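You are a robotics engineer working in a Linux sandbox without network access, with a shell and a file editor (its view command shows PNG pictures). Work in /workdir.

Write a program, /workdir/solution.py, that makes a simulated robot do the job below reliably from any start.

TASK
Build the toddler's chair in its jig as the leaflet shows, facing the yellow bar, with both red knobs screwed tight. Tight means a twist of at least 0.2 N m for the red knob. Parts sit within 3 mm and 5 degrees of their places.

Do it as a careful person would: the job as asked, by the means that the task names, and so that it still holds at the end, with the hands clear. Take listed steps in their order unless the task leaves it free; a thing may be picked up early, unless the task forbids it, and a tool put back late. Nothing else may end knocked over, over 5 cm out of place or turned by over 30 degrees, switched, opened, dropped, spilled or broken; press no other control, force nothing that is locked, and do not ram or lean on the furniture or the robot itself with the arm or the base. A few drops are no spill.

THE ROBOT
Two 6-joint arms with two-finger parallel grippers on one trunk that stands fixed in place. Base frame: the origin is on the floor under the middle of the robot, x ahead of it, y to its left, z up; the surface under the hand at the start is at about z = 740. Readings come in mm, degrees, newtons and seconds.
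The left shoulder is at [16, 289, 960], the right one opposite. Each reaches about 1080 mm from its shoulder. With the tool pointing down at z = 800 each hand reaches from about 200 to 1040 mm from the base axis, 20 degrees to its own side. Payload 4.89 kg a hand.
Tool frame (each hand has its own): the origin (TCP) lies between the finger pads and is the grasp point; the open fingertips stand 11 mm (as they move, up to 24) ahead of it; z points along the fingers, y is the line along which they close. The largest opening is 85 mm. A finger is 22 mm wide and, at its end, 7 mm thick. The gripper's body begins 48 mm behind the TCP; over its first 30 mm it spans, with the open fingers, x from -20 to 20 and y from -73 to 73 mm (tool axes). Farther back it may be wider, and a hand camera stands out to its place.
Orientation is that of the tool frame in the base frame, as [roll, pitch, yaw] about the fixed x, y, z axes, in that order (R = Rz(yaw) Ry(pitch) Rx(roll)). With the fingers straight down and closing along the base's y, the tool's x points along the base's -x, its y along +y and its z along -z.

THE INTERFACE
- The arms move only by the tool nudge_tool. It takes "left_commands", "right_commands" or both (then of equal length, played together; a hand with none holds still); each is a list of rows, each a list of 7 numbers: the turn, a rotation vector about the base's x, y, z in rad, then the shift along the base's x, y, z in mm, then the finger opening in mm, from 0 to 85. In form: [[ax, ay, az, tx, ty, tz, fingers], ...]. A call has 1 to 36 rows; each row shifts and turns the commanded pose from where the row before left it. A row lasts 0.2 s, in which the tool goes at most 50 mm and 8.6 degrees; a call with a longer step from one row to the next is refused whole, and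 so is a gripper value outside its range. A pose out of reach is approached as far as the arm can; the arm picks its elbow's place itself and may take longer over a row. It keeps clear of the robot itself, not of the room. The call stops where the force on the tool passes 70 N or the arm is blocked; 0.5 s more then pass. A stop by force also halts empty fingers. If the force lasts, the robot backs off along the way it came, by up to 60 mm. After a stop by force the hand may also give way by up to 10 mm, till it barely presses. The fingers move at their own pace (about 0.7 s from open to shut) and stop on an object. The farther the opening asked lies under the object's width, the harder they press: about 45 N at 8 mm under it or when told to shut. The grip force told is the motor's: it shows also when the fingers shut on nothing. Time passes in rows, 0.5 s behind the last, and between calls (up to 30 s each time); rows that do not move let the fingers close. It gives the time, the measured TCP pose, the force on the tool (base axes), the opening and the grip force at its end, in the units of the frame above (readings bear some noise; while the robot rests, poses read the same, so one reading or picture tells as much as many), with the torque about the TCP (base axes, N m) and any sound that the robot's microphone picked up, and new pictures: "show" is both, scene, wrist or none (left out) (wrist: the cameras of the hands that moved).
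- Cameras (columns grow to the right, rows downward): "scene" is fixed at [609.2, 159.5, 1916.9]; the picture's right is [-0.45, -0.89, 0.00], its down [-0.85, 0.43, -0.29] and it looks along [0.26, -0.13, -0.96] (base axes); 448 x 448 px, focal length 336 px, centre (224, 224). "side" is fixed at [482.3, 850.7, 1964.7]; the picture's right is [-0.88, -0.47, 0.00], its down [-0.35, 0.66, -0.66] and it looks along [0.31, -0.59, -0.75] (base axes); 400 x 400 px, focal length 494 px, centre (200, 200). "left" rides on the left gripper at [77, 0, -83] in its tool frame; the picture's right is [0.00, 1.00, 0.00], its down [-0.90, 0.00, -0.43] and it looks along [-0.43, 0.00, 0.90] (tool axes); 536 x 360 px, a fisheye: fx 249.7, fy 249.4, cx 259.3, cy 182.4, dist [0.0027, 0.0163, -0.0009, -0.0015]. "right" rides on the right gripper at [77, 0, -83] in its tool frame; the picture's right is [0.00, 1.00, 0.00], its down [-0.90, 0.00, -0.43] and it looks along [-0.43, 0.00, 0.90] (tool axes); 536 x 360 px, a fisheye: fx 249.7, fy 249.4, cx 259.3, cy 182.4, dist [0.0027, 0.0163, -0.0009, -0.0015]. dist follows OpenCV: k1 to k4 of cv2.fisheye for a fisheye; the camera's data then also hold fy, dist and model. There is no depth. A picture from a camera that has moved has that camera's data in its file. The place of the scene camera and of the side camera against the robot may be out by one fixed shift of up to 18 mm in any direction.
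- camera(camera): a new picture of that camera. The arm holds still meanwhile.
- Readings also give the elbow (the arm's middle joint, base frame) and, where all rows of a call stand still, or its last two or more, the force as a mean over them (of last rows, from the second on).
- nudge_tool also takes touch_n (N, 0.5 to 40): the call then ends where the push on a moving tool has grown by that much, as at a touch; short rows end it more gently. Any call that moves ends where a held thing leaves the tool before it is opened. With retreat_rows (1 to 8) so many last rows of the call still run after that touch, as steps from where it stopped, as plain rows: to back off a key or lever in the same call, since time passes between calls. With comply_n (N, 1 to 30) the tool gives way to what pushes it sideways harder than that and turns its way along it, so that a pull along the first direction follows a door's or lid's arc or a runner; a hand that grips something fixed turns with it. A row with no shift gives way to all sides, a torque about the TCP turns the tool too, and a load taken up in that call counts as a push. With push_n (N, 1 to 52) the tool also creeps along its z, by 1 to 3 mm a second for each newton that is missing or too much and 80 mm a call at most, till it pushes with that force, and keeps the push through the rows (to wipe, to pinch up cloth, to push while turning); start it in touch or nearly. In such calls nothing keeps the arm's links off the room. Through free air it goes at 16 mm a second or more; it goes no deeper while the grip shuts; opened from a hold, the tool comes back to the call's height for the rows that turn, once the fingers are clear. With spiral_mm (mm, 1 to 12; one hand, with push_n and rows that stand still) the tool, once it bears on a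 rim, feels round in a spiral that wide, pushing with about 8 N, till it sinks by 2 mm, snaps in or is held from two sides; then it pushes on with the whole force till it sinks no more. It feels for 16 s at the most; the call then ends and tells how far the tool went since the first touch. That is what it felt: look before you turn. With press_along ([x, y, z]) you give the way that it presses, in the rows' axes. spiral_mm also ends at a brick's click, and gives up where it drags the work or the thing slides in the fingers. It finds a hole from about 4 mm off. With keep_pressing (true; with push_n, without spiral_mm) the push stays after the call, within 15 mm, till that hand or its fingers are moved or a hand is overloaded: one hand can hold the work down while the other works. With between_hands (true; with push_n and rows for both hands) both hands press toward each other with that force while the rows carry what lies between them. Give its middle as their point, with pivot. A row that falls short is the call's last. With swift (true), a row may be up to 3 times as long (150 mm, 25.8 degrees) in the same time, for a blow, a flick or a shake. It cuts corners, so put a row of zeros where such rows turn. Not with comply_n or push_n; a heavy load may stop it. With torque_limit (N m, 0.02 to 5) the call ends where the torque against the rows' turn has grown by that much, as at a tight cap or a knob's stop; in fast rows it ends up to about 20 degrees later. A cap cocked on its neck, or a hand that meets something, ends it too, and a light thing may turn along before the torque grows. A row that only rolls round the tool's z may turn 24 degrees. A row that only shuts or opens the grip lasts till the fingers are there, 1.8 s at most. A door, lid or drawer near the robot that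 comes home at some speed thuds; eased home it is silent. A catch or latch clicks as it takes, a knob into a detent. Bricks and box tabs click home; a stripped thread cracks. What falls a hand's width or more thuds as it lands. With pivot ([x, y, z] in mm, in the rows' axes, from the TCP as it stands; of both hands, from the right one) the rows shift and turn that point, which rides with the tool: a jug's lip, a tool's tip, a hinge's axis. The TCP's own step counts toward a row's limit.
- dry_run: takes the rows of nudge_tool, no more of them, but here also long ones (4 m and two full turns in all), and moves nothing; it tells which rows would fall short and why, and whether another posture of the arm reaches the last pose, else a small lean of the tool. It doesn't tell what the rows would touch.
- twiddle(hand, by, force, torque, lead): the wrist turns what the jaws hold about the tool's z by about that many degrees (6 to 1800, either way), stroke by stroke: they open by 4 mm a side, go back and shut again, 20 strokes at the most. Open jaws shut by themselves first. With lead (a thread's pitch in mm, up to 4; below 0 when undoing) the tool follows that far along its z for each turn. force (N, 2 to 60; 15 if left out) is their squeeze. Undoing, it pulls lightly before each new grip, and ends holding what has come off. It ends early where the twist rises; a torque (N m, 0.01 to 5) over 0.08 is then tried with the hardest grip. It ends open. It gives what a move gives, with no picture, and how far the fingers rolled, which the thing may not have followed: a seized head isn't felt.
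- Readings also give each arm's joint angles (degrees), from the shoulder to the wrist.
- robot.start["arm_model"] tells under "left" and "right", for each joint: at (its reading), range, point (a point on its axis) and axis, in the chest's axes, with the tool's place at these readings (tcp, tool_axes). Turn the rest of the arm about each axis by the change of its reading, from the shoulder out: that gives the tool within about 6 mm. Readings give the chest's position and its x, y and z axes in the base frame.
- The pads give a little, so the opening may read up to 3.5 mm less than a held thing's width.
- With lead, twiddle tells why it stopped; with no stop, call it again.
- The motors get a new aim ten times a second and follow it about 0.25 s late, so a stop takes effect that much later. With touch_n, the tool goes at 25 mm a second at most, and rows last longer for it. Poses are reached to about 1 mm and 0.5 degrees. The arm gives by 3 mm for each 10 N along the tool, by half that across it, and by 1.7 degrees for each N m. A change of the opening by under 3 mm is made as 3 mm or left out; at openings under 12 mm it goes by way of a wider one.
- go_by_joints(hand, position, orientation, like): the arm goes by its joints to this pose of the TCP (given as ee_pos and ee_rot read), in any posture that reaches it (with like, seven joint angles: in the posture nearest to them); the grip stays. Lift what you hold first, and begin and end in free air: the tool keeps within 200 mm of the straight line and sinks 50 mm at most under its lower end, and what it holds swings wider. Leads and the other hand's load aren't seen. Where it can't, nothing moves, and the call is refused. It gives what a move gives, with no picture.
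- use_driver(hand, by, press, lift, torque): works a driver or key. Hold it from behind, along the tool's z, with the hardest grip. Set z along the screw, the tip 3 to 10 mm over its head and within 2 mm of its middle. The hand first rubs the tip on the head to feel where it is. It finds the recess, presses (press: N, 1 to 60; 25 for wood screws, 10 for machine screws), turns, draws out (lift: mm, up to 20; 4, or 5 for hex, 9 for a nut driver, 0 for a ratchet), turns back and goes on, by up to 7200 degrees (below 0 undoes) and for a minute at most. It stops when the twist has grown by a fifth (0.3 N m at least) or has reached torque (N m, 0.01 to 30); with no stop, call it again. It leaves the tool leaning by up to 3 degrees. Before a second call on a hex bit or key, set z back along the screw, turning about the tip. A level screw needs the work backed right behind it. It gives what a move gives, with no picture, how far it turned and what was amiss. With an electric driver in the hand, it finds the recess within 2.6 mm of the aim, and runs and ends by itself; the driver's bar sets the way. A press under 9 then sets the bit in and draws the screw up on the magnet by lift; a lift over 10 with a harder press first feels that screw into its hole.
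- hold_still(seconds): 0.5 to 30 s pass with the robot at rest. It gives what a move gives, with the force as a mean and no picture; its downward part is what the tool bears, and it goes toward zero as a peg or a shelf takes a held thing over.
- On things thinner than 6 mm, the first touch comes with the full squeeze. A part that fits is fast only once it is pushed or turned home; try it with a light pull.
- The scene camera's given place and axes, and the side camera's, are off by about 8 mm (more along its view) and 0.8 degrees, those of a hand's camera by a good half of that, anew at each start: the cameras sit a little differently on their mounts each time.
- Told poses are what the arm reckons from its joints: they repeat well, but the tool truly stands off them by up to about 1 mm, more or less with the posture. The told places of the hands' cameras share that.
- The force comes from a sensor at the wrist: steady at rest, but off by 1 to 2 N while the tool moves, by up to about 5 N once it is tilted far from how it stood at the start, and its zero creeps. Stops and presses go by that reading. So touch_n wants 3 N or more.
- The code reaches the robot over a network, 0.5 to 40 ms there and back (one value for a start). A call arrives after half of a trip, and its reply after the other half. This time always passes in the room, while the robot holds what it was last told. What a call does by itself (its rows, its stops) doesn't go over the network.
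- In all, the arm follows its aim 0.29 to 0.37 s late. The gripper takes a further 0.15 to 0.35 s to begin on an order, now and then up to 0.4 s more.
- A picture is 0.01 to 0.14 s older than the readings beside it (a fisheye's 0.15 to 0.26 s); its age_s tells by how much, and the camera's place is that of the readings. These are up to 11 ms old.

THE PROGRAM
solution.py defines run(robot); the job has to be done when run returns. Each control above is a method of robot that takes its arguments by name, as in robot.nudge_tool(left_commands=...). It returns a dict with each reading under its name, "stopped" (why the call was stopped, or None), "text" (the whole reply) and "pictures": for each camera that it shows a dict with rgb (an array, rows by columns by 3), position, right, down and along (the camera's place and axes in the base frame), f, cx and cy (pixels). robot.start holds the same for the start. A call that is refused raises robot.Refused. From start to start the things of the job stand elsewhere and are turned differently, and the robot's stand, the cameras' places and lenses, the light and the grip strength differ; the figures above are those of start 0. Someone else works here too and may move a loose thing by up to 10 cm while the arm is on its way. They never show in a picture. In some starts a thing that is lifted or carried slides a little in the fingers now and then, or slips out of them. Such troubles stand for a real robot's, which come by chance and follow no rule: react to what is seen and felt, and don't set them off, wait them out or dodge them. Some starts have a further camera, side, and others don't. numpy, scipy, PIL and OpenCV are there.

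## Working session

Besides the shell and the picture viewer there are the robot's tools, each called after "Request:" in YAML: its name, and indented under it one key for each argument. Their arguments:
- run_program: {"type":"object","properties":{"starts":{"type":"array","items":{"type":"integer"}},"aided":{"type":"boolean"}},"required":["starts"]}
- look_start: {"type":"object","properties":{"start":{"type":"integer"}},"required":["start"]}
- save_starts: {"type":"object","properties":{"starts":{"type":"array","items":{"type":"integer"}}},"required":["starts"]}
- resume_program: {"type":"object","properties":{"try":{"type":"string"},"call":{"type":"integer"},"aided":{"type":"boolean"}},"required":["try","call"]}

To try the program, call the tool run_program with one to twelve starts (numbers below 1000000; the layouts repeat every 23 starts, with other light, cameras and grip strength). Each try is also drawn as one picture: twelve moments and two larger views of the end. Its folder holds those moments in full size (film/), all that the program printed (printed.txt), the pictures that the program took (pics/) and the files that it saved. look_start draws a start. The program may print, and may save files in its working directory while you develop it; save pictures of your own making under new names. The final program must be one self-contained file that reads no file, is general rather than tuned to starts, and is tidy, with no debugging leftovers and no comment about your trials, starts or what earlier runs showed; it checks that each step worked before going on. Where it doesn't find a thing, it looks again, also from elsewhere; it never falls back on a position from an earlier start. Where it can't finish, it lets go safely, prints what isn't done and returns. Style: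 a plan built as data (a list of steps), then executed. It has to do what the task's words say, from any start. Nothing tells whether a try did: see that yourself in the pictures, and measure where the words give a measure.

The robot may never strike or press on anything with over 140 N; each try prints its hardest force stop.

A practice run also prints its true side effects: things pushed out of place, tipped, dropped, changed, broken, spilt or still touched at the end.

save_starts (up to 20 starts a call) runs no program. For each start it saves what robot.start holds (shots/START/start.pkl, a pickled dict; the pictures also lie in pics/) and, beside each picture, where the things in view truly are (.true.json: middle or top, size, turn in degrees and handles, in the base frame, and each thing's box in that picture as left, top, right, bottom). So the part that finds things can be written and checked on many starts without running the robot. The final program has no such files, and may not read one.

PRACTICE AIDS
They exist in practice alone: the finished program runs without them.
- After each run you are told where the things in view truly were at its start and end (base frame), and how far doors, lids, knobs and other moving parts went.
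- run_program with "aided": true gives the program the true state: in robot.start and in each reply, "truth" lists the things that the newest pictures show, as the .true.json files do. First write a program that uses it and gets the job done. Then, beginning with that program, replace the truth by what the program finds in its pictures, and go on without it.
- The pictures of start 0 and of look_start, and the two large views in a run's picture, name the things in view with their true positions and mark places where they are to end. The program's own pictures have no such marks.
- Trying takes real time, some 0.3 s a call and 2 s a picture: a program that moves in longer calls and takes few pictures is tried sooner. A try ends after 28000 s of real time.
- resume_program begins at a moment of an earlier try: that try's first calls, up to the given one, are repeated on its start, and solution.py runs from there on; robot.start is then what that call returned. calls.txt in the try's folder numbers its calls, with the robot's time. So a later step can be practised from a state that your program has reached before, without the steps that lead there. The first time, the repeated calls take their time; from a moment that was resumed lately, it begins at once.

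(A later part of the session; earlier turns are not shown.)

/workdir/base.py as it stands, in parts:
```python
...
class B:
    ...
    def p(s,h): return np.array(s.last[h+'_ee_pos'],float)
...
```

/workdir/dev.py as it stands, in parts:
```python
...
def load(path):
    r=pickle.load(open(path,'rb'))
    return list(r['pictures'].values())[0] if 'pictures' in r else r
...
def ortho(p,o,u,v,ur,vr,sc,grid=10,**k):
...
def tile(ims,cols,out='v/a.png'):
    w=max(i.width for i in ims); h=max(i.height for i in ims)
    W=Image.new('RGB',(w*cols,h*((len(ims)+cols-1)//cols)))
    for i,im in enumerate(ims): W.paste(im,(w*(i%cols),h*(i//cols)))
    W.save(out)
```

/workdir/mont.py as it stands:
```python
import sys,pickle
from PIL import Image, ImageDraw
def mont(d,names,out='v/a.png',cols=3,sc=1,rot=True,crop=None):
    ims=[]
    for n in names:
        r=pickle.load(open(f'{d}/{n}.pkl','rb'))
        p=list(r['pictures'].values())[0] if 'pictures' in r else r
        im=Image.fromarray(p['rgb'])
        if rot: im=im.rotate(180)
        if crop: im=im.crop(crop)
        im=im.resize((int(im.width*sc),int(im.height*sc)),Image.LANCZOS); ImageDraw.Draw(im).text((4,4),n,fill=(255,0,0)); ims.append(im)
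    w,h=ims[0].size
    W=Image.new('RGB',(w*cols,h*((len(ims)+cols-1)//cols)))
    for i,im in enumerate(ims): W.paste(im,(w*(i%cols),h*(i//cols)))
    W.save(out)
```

Request:
run_program:
  starts: [0]

```text
start 0: the program ran to its end; ended at 134 s after 121 calls; force stops 0; side effects: none; picture: runs/006_start0/film.png
truly, at the start (base frame, mm): turned chair leg middle [844.0, -168.0, 823.0], turned -90.0 degrees; turned chair leg middle [844.0, -234.0, 823.0], turned -90.0 degrees; turned chair leg middle [844.0, -300.0, 823.0], turned -90.0 degrees; turned chair leg middle [844.0, -366.0, 823.0], turned -90.0 degrees; bored side stretcher middle [659.0, -227.0, 748.0], turned -60.0 degrees; bored side stretcher middle [662.0, -388.0, 748.0], turned -20.0 degrees; notched cross stretcher middle [1027.0, 189.0, 748.0], turned -75.0 degrees; bored chair seat middle [790.0, 290.0, 770.0], turned -90.0 degrees; square back post middle [916.0, -168.0, 852.0], turned -90.0 degrees; square back post middle [916.0, -234.0, 852.0], turned -90.0 degrees; round back spindle middle [916.0, -305.0, 837.0], turned -90.0 degrees; round back spindle middle [916.0, -367.0, 837.0], turned -90.0 degrees; round back spindle middle [916.0, -429.0, 837.0], turned -90.0 degrees; thick top rail middle [944.0, 200.0, 757.0], turned -83.0 degrees; red knob middle [828.0, -443.0, 774.0], turned -89.0 degrees; red knob middle [784.0, -432.0, 774.0], turned -90.0 degrees
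truly, at the end (base frame, mm): turned chair leg middle [844.0, -168.0, 823.0], turned -90.0 degrees; turned chair leg middle [844.0, -234.0, 823.0], turned -90.0 degrees; turned chair leg middle [844.0, -300.0, 823.0], turned -90.0 degrees; turned chair leg middle [844.0, -366.0, 823.0], turned -90.0 degrees; bored side stretcher middle [659.0, -227.0, 748.0], turned -60.0 degrees; bored side stretcher middle [662.0, -388.0, 748.0], turned -20.0 degrees; notched cross stretcher middle [1027.0, 189.0, 748.0], turned -75.0 degrees; bored chair seat middle [790.0, 290.0, 770.0], turned -90.0 degrees; square back post middle [916.0, -168.0, 852.0], turned -90.0 degrees; square back post middle [916.0, -234.0, 852.0], turned -90.0 degrees; round back spindle middle [916.0, -305.0, 837.0], turned -90.0 degrees; round back spindle middle [916.0, -367.0, 837.0], turned -90.0 degrees; round back spindle middle [916.0, -429.0, 837.0], turned -90.0 degrees; thick top rail middle [944.0, 200.0, 757.0], turned -83.0 degrees; red knob middle [828.0, -443.0, 774.0], turned -89.0 degrees; red knob middle [784.0, -432.0, 774.0], turned -90.0 degrees
9.8, 45.3, -165.2] F [-0.8, 0.9, 0.3] T [-0.07, -0.05, -0.06] gap 84.8 0.0 None t 95.3 {}
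left go[900. 200. 950.] [900.4, 199.6, 948.8] [-180.0, 25.2, 180.0] F [-0.2, -0.1, 0.2] T [0.01, -0.04, 0.02] gap 84.8 0.0 None t 97.0 {}
left go[ 600.  450. 1050.] [599.9, 449.1, 1051.2] [-179.7, -0.1, -179.8] F [0.1, 0.1, -0.1] T [0.01, 0.02, 0.02] gap 84.8 0.1 None t 99.8 {}
right go[790.   0. 860.] [789.9, 0.2, 859.4] [179.9, -0.3, -179.9] F [0.0, -0.2, -0.7] T [0.02, -0.02, 0.0] gap 85.2 0.1 None t 103.3 {}
right go[780.   0. 860.] [780.2, 0.5, 860.7] [179.9, 15.1, -120.2] F [-0.3, 0.8, 0.0] T [-0.08, -0.05, -0.03] gap 85.2 0.0 None t 105.6 {}
right go[780.   0. 860.] [780.8, 0.0, 859.6] [180.0, 15.0, 149.8] F [-0.5, -0.7, -0.1] T [0.11, -0.07, 0.02] gap 85.2 0.1 None t 108.6 {}
right go[740.   0. 850.] [739.4, 0.1, 850.0] [-179.7, 35.2, -159.5] F [-0.9, 0.0, 0.7] T [0.02, -0.07, -0.03] gap 85.2 0.1 None t 110.7 {}
right go[ 680. -227.  820.] [680.0, -226.8, 819.7] [179.8, 0.2, -150.1] F [-0.2, -0.2, -0.6] T [0.04, -0.01, 0.0] gap 85.2 0.1 None t 112.6 {}
right go[ 660. -227.  820.] [660.0, -227.3, 819.4] [-180.0, -0.2, 119.8] F [0.3, -0.5, -0.6] T [0.08, 0.04, -0.01] gap 85.2 0.1 None t 115.7 {}
right go[ 640. -240.  790.] [640.3, -240.3, 790.0] [-179.8, 40.2, -149.7] F [-0.9, 1.1, 0.6] T [-0.11, -0.06, -0.13] gap 85.2 0.1 None t 119.0 {}
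right go[ 740. -200.  850.] [740.0, -199.4, 849.9] [179.8, 54.8, 179.6] F [-1.3, -0.6, 1.2] T [0.09, 0.02, 0.06] gap 85.2 0.1 None t 120.8 {}
right go[ 740. -350.  850.] [739.8, -350.4, 850.0] [180.0, 54.9, -179.8] F [-1.2, 0.1, 1.0] T [0.03, 0.01, -0.03] gap 85.2 0.1 None t 122.3 {}
right go[ 750. -430.  810.] [749.7, -429.3, 810.3] [179.9, 45.2, -179.9] F [-1.1, -0.6, 0.7] T [0.1, -0.04, 0.05] gap 85.2 0.1 None t 123.6 {}
right go[ 780. -440.  830.] [780.0, -440.2, 829.7] [-179.8, 0.0, -179.8] F [0.1, -0.1, -0.4] T [0.02, 0.01, -0.02] gap 85.2 0.1 None t 125.6 {}
right go[ 760. -400. 1000.] [760.0, -400.4, 1000.3] [-179.9, 30.0, 179.7] F [-0.4, -0.3, 0.4] T [0.06, -0.03, 0.0] gap 85.2 0.0 None t 127.3 {}
right go[ 860. -200.  980.] [860.0, -201.3, 979.6] [179.9, 44.7, 179.9] F [-0.8, -0.3, 0.6] T [0.07, -0.03, 0.02] gap 85.2 0.1 None t 130.0 {}
right go[ 860. -360.  960.] [860.4, -360.9, 959.7] [179.9, 45.2, 180.0] F [-1.0, -0.5, 0.6] T [0.09, -0.05, 0.04] gap 85.2 0.0 None t 131.6 {}
right go[ 870. -270. 1000.] [869.6, -269.5, 1000.6] [179.8, 0.0, 179.9] F [0.4, 0.3, -0.1] T [-0.05, 0.04, -0.01] gap 85.2 0.1 None t 133.5 {}
```

```bash
cd /workdir; ls runs
```

```text
003_start22
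004_start0
005_start0
006_start0
```

```bash
cd /workdir; grep -A1 -n "go\[7[6-9]0.*8[56]0" runs/006_start0/printed.txt | head -12 | cut -c1-110; python3 -c "
from dev import *
D='runs/006_start0/'
def g(n,ur=(-130,130),vr=(-40,200),sc=2.2):
    r=pickle.load(open(D+n+'.pkl','rb')); p=r['pictures']['right']; o=r['state']['left_ee_pos']
    im=ortho(p,o,[1,0,0],[0,0,1],ur,vr,sc); ImageDraw.Draw(im).text((20,20),n+str(np.round(p['position']-np.array(o))),fill=(0,0,255)); return im
tile([g(n) for n in ['g0','g1','g2','g2_40','g2_25','g2_0']]+[g(n,(-190,190),(-20,330),1.5) for n in ['g3','g4','g5']],3)
"
```

```text
15:left go[790.   0. 860.] [789.6, -0.0, 859.5] [180.0, -0.2, -179.9] F [0.1, 0.3, -0.4] T [-0.07, 0.01, 0.0] 
16:left go[790.   0. 860.] [790.5, -0.6, 860.4] [-179.9, -0.1, -179.9] F [-0.3, 0.4, -0.4] T [-0.06, -0.04, -0
17-left go[800.   0. 860.] [800.1, 0.0, 859.2] [180.0, 10.1, -140.3] F [-0.4, 0.6, 0.1] T [-0.07, -0.05, -0.02
--
21:left go[760.   0. 850.] [760.0, 0.2, 850.6] [179.8, 35.2, 159.8] F [-0.1, 0.7, 0.6] T [-0.07, 0.01, -0.05] 
22:left go[760.   0. 850.] [759.8, -0.1, 849.5] [179.8, 35.1, 159.7] F [-0.2, 0.7, 1.1] T [-0.06, 0.03, -0.04]
23:left go[780.  40. 850.] [779.9, 40.5, 850.4] [-179.6, 30.1, 110.4] F [-0.5, 0.6, 0.6] T [-0.05, -0.09, 0.02
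24:left go[780.  40. 850.] [780.2, 39.2, 850.5] [-180.0, 29.7, 110.3] F [-0.8, 0.6, 0.8] T [-0.03, -0.11, 0.03
25-left go[790.   0. 920.] [790.2, 0.7, 919.9] [-180.0, 0.0, 89.5] F [0.2, 0.2, 0.4] T [-0.01, 0.02, 0.0] gap 
--
35:left go[760. 290. 860.] [760.4, 289.9, 860.5] [-179.6, 30.4, 180.0] F [0.0, 0.6, 1.3] T [-0.05, 0.06, -0.03
36:left go[760. 290. 860.] [760.3, 289.8, 859.7] [-179.9, 29.9, -179.7] F [-0.2, 0.2, 0.9] T [-0.02, 0.02, 0.0
```

View /workdir/v/a.png

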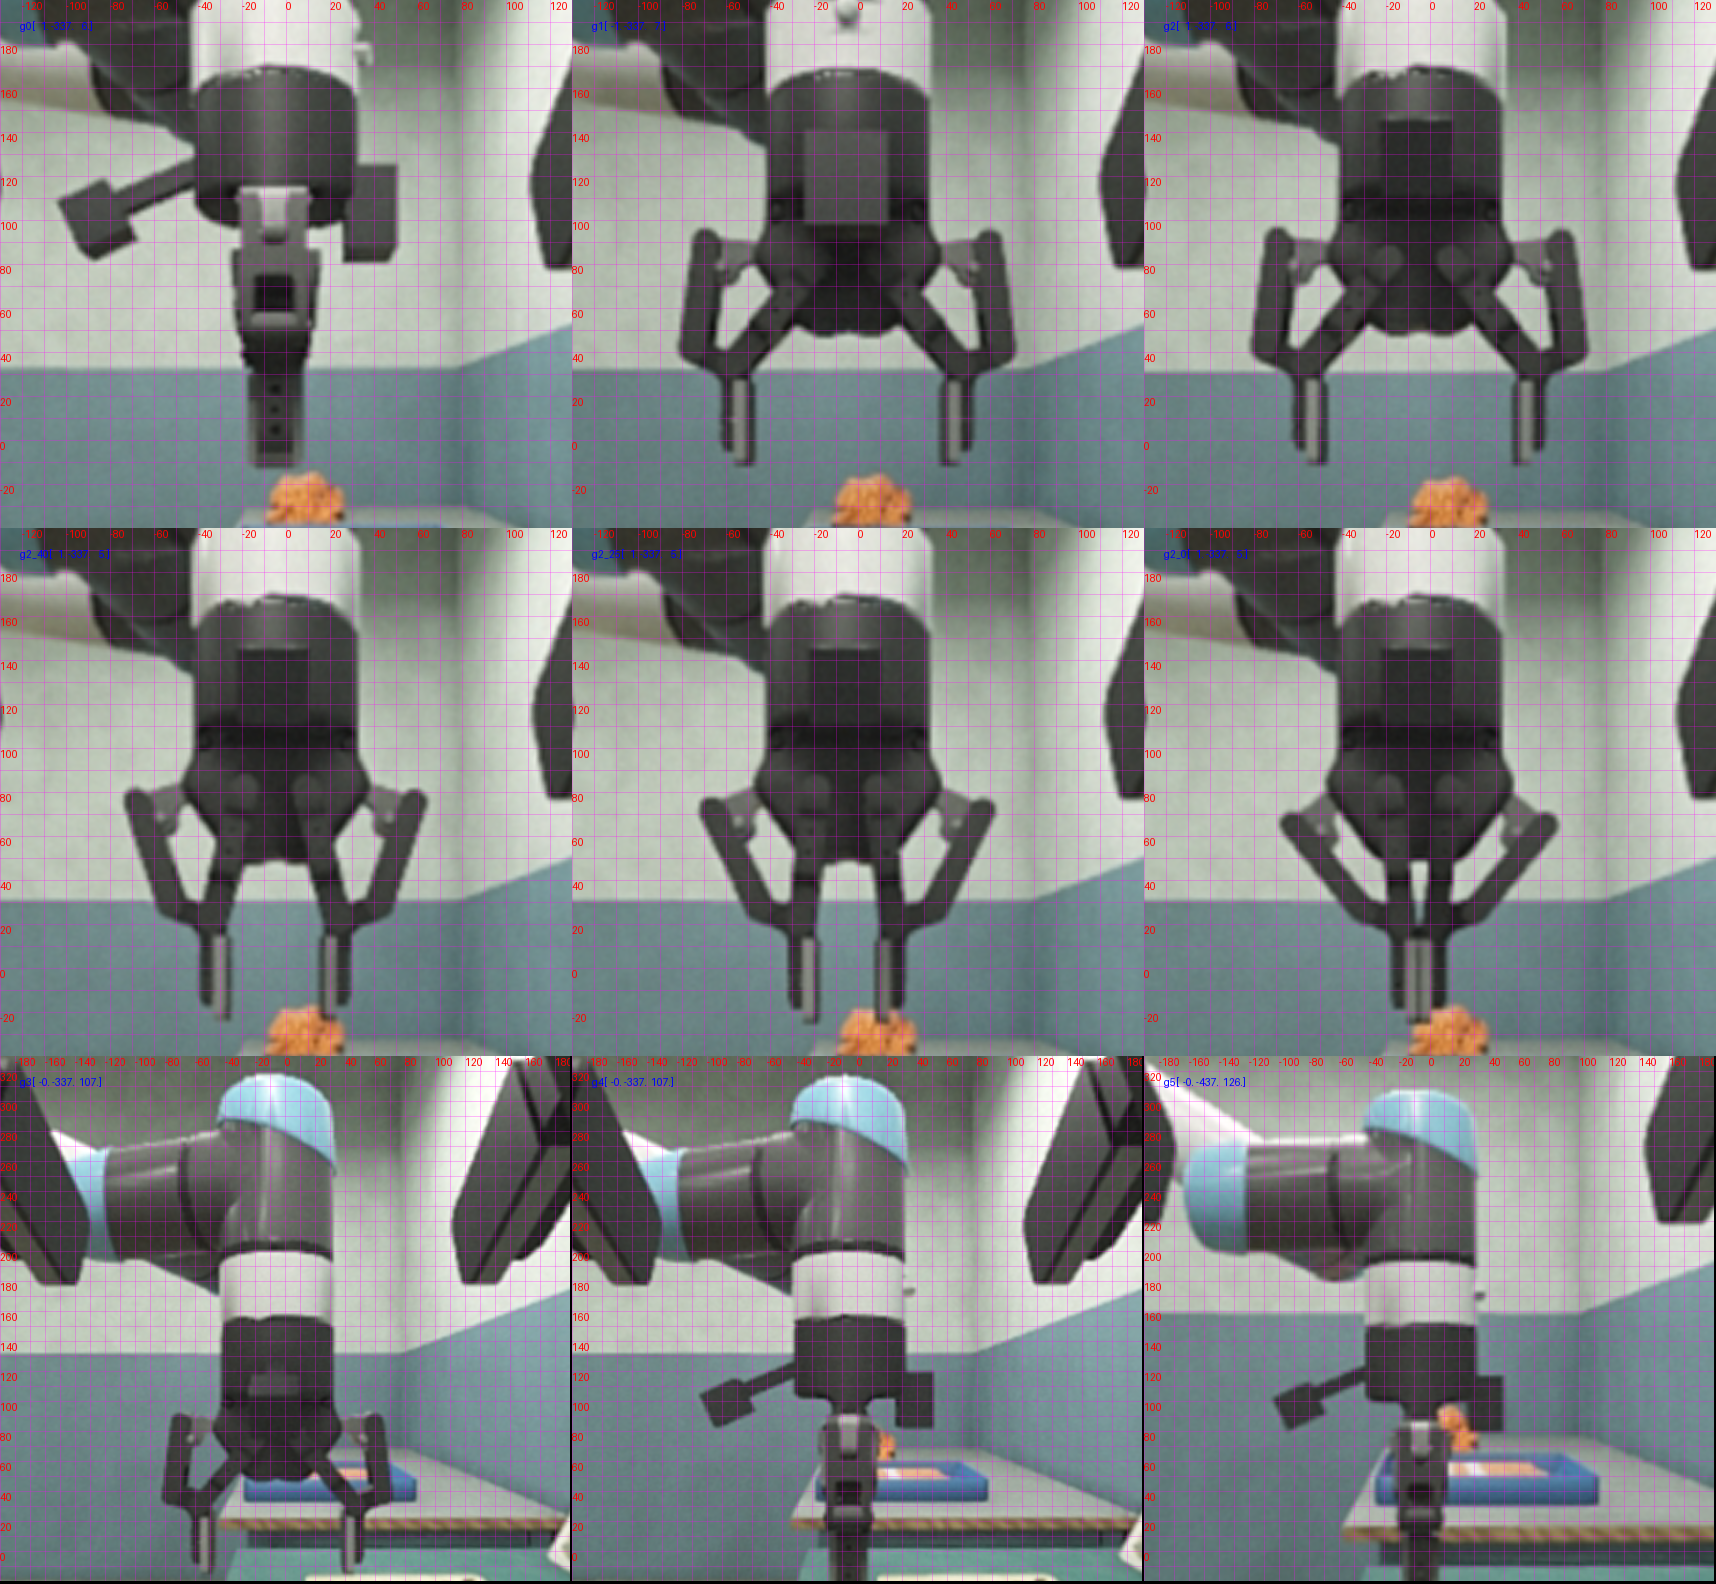

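```bash
mkdir -p /workdir/src; cd /workdir; cat > src/a_geom.py <<'E'
import itertools
import math

import cv2
import numpy as np
from scipy.spatial.transform import Rotation

# ---------------------------------------------------------------------------
# Poses (4 x 4 matrices, millimetres and degrees)
# ---------------------------------------------------------------------------

HANDS = ("left", "right")
UP = np.array([0.0, 0.0, 1.0])


def frame(position=(0, 0, 0), axes=None):
    pose = np.eye(4)
    pose[:3, 3] = position
    if axes is not None:
        pose[:3, :3] = axes
    return pose


def shift(x=0.0, y=0.0, z=0.0):
    return frame((x, y, z))


def turn(axis, degrees):
    i, j = {"x": (1, 2), "y": (2, 0), "z": (0, 1)}[axis]
    c, s = math.cos(math.radians(degrees)), math.sin(math.radians(degrees))
    pose = np.eye(4)
    pose[i, i], pose[i, j], pose[j, i], pose[j, j] = c, -s, s, c
    return pose


def inverse(pose):
    return frame(-pose[:3, :3].T @ pose[:3, 3], pose[:3, :3].T)


def apply(pose, points):
    return np.asarray(points, float) @ pose[:3, :3].T + pose[:3, 3]


def twist(step):
    """The pose of a shift (mm) and a rotation vector (rad)."""
    return frame(step[:3], Rotation.from_rotvec(step[3:]).as_matrix())


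def rotation_between(start, end):
    return Rotation.from_matrix(end[:3, :3] @ start[:3, :3].T).as_rotvec()


def gap_between(a, b):
    """Distance and angle between two poses."""
    return np.linalg.norm(a[:3, 3] - b[:3, 3]), math.degrees(np.linalg.norm(rotation_between(a, b)))


def blend(start, end, share):
    axes = Rotation.from_rotvec(share * rotation_between(start, end)).as_matrix() @ start[:3, :3]
    return frame(start[:3, 3] + share * (end[:3, 3] - start[:3, 3]), axes)


def heading(pose):
    return math.degrees(math.atan2(pose[1, 0], pose[0, 0]))


def lean(pose):
    return math.degrees(math.acos(min(1.0, max(-1.0, pose[2, 2]))))


def wrap(degrees, period=360.0):
    return (degrees + period / 2) % period - period / 2


def unit(vectors):
    return vectors / (np.linalg.norm(vectors, axis=-1, keepdims=True) + 1e-12)


def tool_pose(position, azimuth=0.0, tilt=0.0, roll=0.0):
    """Fingers leaning by tilt from straight down towards azimuth; at roll 0 the camera trails."""
    return frame(position) @ turn("z", azimuth) @ turn("y", 180 - tilt) @ turn("z", roll)


# ---------------------------------------------------------------------------
# Shapes, made of boxes and cylinders
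# ---------------------------------------------------------------------------

WOOD, TABLE, GREY, WHITE, YELLOW, RED, BLACK, PAD, METAL, HOLE, UNKNOWN = range(11)
COLOURS = np.array([
    (240, 220, 165), (80, 140, 125), (105, 118, 124), (225, 228, 225), (240, 220, 70), (200, 60, 55),
    (42, 42, 38), (60, 60, 56), (150, 155, 155), (45, 45, 40), (0, 0, 0)], float)


class Solid:
    def __init__(self, pose, half, material, is_round=False, edges=True):
        self.pose, self.half, self.material = pose, np.array(half, float), material
        self.is_round, self.edges = is_round, edges


def box(x, y, z, material=WOOD, edges=True):
    """A box from its ranges; a single number is a width about zero."""
    ranges = np.array([(-r / 2, r / 2) if np.isscalar(r) else sorted(r) for r in (x, y, z)], float)
    return Solid(frame(ranges.mean(1)), (ranges[:, 1] - ranges[:, 0]) / 2, material, False, edges)


def rod(diameter, z, at=(0, 0), material=WOOD, edges=True):
    half = (diameter / 2, diameter / 2, abs(z[1] - z[0]) / 2)
    return Solid(shift(at[0], at[1], (z[0] + z[1]) / 2), half, material, True, edges)


class Shape:
    def __init__(self, solids, holes=()):
        self.solids, self.holes = list(solids), list(holes)
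        self._skin = None

    def edge_samples(self, eye, spacing):
        """Points and tangents on all edges and on the outlines of round sides as seen from eye."""
        points, tangents = [], []
        for solid in self.solids + self.holes:
            if not solid.edges:
                continue
            p, t = [], []
            if solid.is_round:
                radius, height = solid.half[0], solid.half[2]
                count = max(12, int(2 * math.pi * radius / spacing * 1.5))
                a = np.arange(count) * 2 * math.pi / count
                for z in (-height, height) if solid.edges != "sides" else ():
                    p.append(np.c_[radius * np.cos(a), radius * np.sin(a), np.full(count, z)])
                    t.append(np.c_[-np.sin(a), np.cos(a), np.zeros(count)])
                local = apply(inverse(solid.pose), eye)
                away = math.hypot(local[0], local[1])
                if solid.material != HOLE and away > radius * 1.05:
                    z = spread(height, spacing)
                    for side in (-1, 1):
                        a = math.atan2(local[1], local[0]) + side * math.acos(radius / away)
                        p.append(np.c_[np.tile([radius * math.cos(a), radius * math.sin(a)], (len(z), 1)), z])
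                        t.append(np.tile(UP, (len(z), 1)))
            else:
                for axis in range(3):
                    along = spread(solid.half[axis], spacing)
                    for signs in itertools.product((-1, 1), repeat=2):
                        line = np.tile(solid.half * np.insert(signs, axis, 0), (len(along), 1))
                        line[:, axis] = along
                        p.append(line)
                        t.append(np.tile(np.eye(3)[axis], (len(along), 1)))
            if p:
                points.append(apply(solid.pose, np.vstack(p)))
                tangents.append(np.vstack(t) @ solid.pose[:3, :3].T)
        return np.vstack(points), np.vstack(tangents)

    def skin(self):
        """Points on the surface, for clearance checks."""
        if self._skin is None:
            points = []
            for solid in self.solids:
                hx, hy, hz = solid.half
                levels = np.linspace(-hz, hz, 2 + int(hz / 7))
                if solid.is_round:
                    count = 6 + int(hx / 2)
                    a = np.arange(count) * 2 * math.pi / count
                    ring = np.c_[hx * np.cos(a), hx * np.sin(a)]
                else:
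                    xs, ys = np.linspace(-hx, hx, 2 + int(hx / 7)), np.linspace(-hy, hy, 2 + int(hy / 7))
                    ring = np.array([(x, y) for x in xs for y in ys if abs(x) == hx or abs(y) == hy])
                points.append(apply(solid.pose, [(x, y, z) for x, y in ring for z in levels]))
            self._skin = np.vstack(points)
        return self._skin


def spread(half, spacing):
    """Sample positions along an edge, kept off its corners."""
    count = max(1, int(round((2 * half - 2) / spacing)))
    return ((np.arange(count) + 0.5) / count * 2 - 1) * max(half - 1, 0)


class Thing:
    """A shape with a pose: in the base frame, or in the tool frame of the hand that holds it."""

    def __init__(self, kind, shape, pose, hand=None):
        self.kind, self.shape, self.pose, self.hand = kind, shape, pose, hand
        self.placed = False


class Solids:
    """The solids of several (thing, pose) pairs as arrays, for rays and distances."""

    def __init__(self, posed, holes=False):
        rows = [(index, pose @ s.pose, s) for index, (thing, pose) in enumerate(posed)
                for s in (thing.shape.holes if holes else thing.shape.solids)]
        poses = np.array([r[1] for r in rows]).reshape(-1, 4, 4)
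        self.owner = np.array([r[0] for r in rows], int)
        self.axes, self.centre = poses[:, :3, :3], poses[:, :3, 3]
        self.half = np.array([r[2].half for r in rows]).reshape(-1, 3)
        self.is_round = np.array([r[2].is_round for r in rows], bool)
        self.material = np.array([r[2].material for r in rows], int)

    def distances(self, points, which=slice(None)):
        """Signed distance of every point to every chosen solid, as solids by points."""
        axes, half = self.axes[which], self.half[which]
        local = np.abs((points[None] - self.centre[which][:, None]) @ axes)
        is_round = self.is_round[which]
        local[is_round, :, 0] = np.hypot(local[is_round, :, 0], local[is_round, :, 1])
        local[is_round, :, 1] = -1e3
        over = local - half[:, None]
        outside = np.maximum(over, 0)
        return np.sqrt(np.einsum("spk,spk->sp", outside, outside)) + np.minimum(over.max(2), 0)

    def cast(self, eye, rays):
        """For each ray: distance of the first hit, its solid (-1 for none) and how far the face looks up."""
        best, index, facing = np.full(len(rays), np.inf), np.full(len(rays), -1), np.zeros(len(rays))
        towards = self.centre - eye
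        ahead = rays @ towards.T
        size = np.einsum("sk,sk->s", self.half, self.half)
        near = np.einsum("sk,sk->s", towards, towards) - np.maximum(ahead, 0) ** 2 < size
        for s in np.flatnonzero(near.any(0)):
            which = np.flatnonzero(near[:, s])
            origin, d = -towards[s] @ self.axes[s], rays[which] @ self.axes[s]
            d[np.abs(d) < 1e-9] = 1e-9
            t0, t1 = (-self.half[s] - origin) / d, (self.half[s] - origin) / d
            enter, leave = np.minimum(t0, t1), np.maximum(t0, t1)
            if self.is_round[s]:
                a, b = d[:, 0] ** 2 + d[:, 1] ** 2, d[:, :2] @ origin[:2]
                disc = b * b - a * (origin[:2] @ origin[:2] - self.half[s, 0] ** 2)
                root = np.sqrt(np.maximum(disc, 0))
                enter[:, :2] = np.where(disc > 0, (-b - root) / a, np.inf)[:, None]
                leave[:, :2] = ((-b + root) / a)[:, None]
            face, t = enter.argmax(1), enter.max(1)
            hit = (t < leave.min(1)) & (t > 0) & (t < best[which])
            up = -np.sign(d[np.arange(len(d)), face]) * self.axes[s][2, face]
            if self.is_round[s]:
                side = (origin[:2] + np.where(hit, t, 0)[:, None] * d[:, :2]) @ self.axes[s][2, :2] / self.half[s, 0]
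                up = np.where(face < 2, side, up)
            which = which[hit]
            best[which], index[which], facing[which] = t[hit], s, up[hit]
        return best, index, facing
E
python3 -c "
from dev import *
D='runs/006_start0/'
def z(n,box,sc):
    p=load(D+n+'.pkl'); im=Image.fromarray(p['rgb']).rotate(180).crop(box); im=im.resize((im.width*sc,im.height*sc),Image.BICUBIC); ImageDraw.Draw(im).text((5,5),n,fill=(255,0,0)); return im
from mont import mont
mont(D,['L12','L13','L14','L17','L18','L19','R6','R9','R10','R12','R13','f25'],'v/b.png',3,1.1)
"
```

```text
(no output)
```

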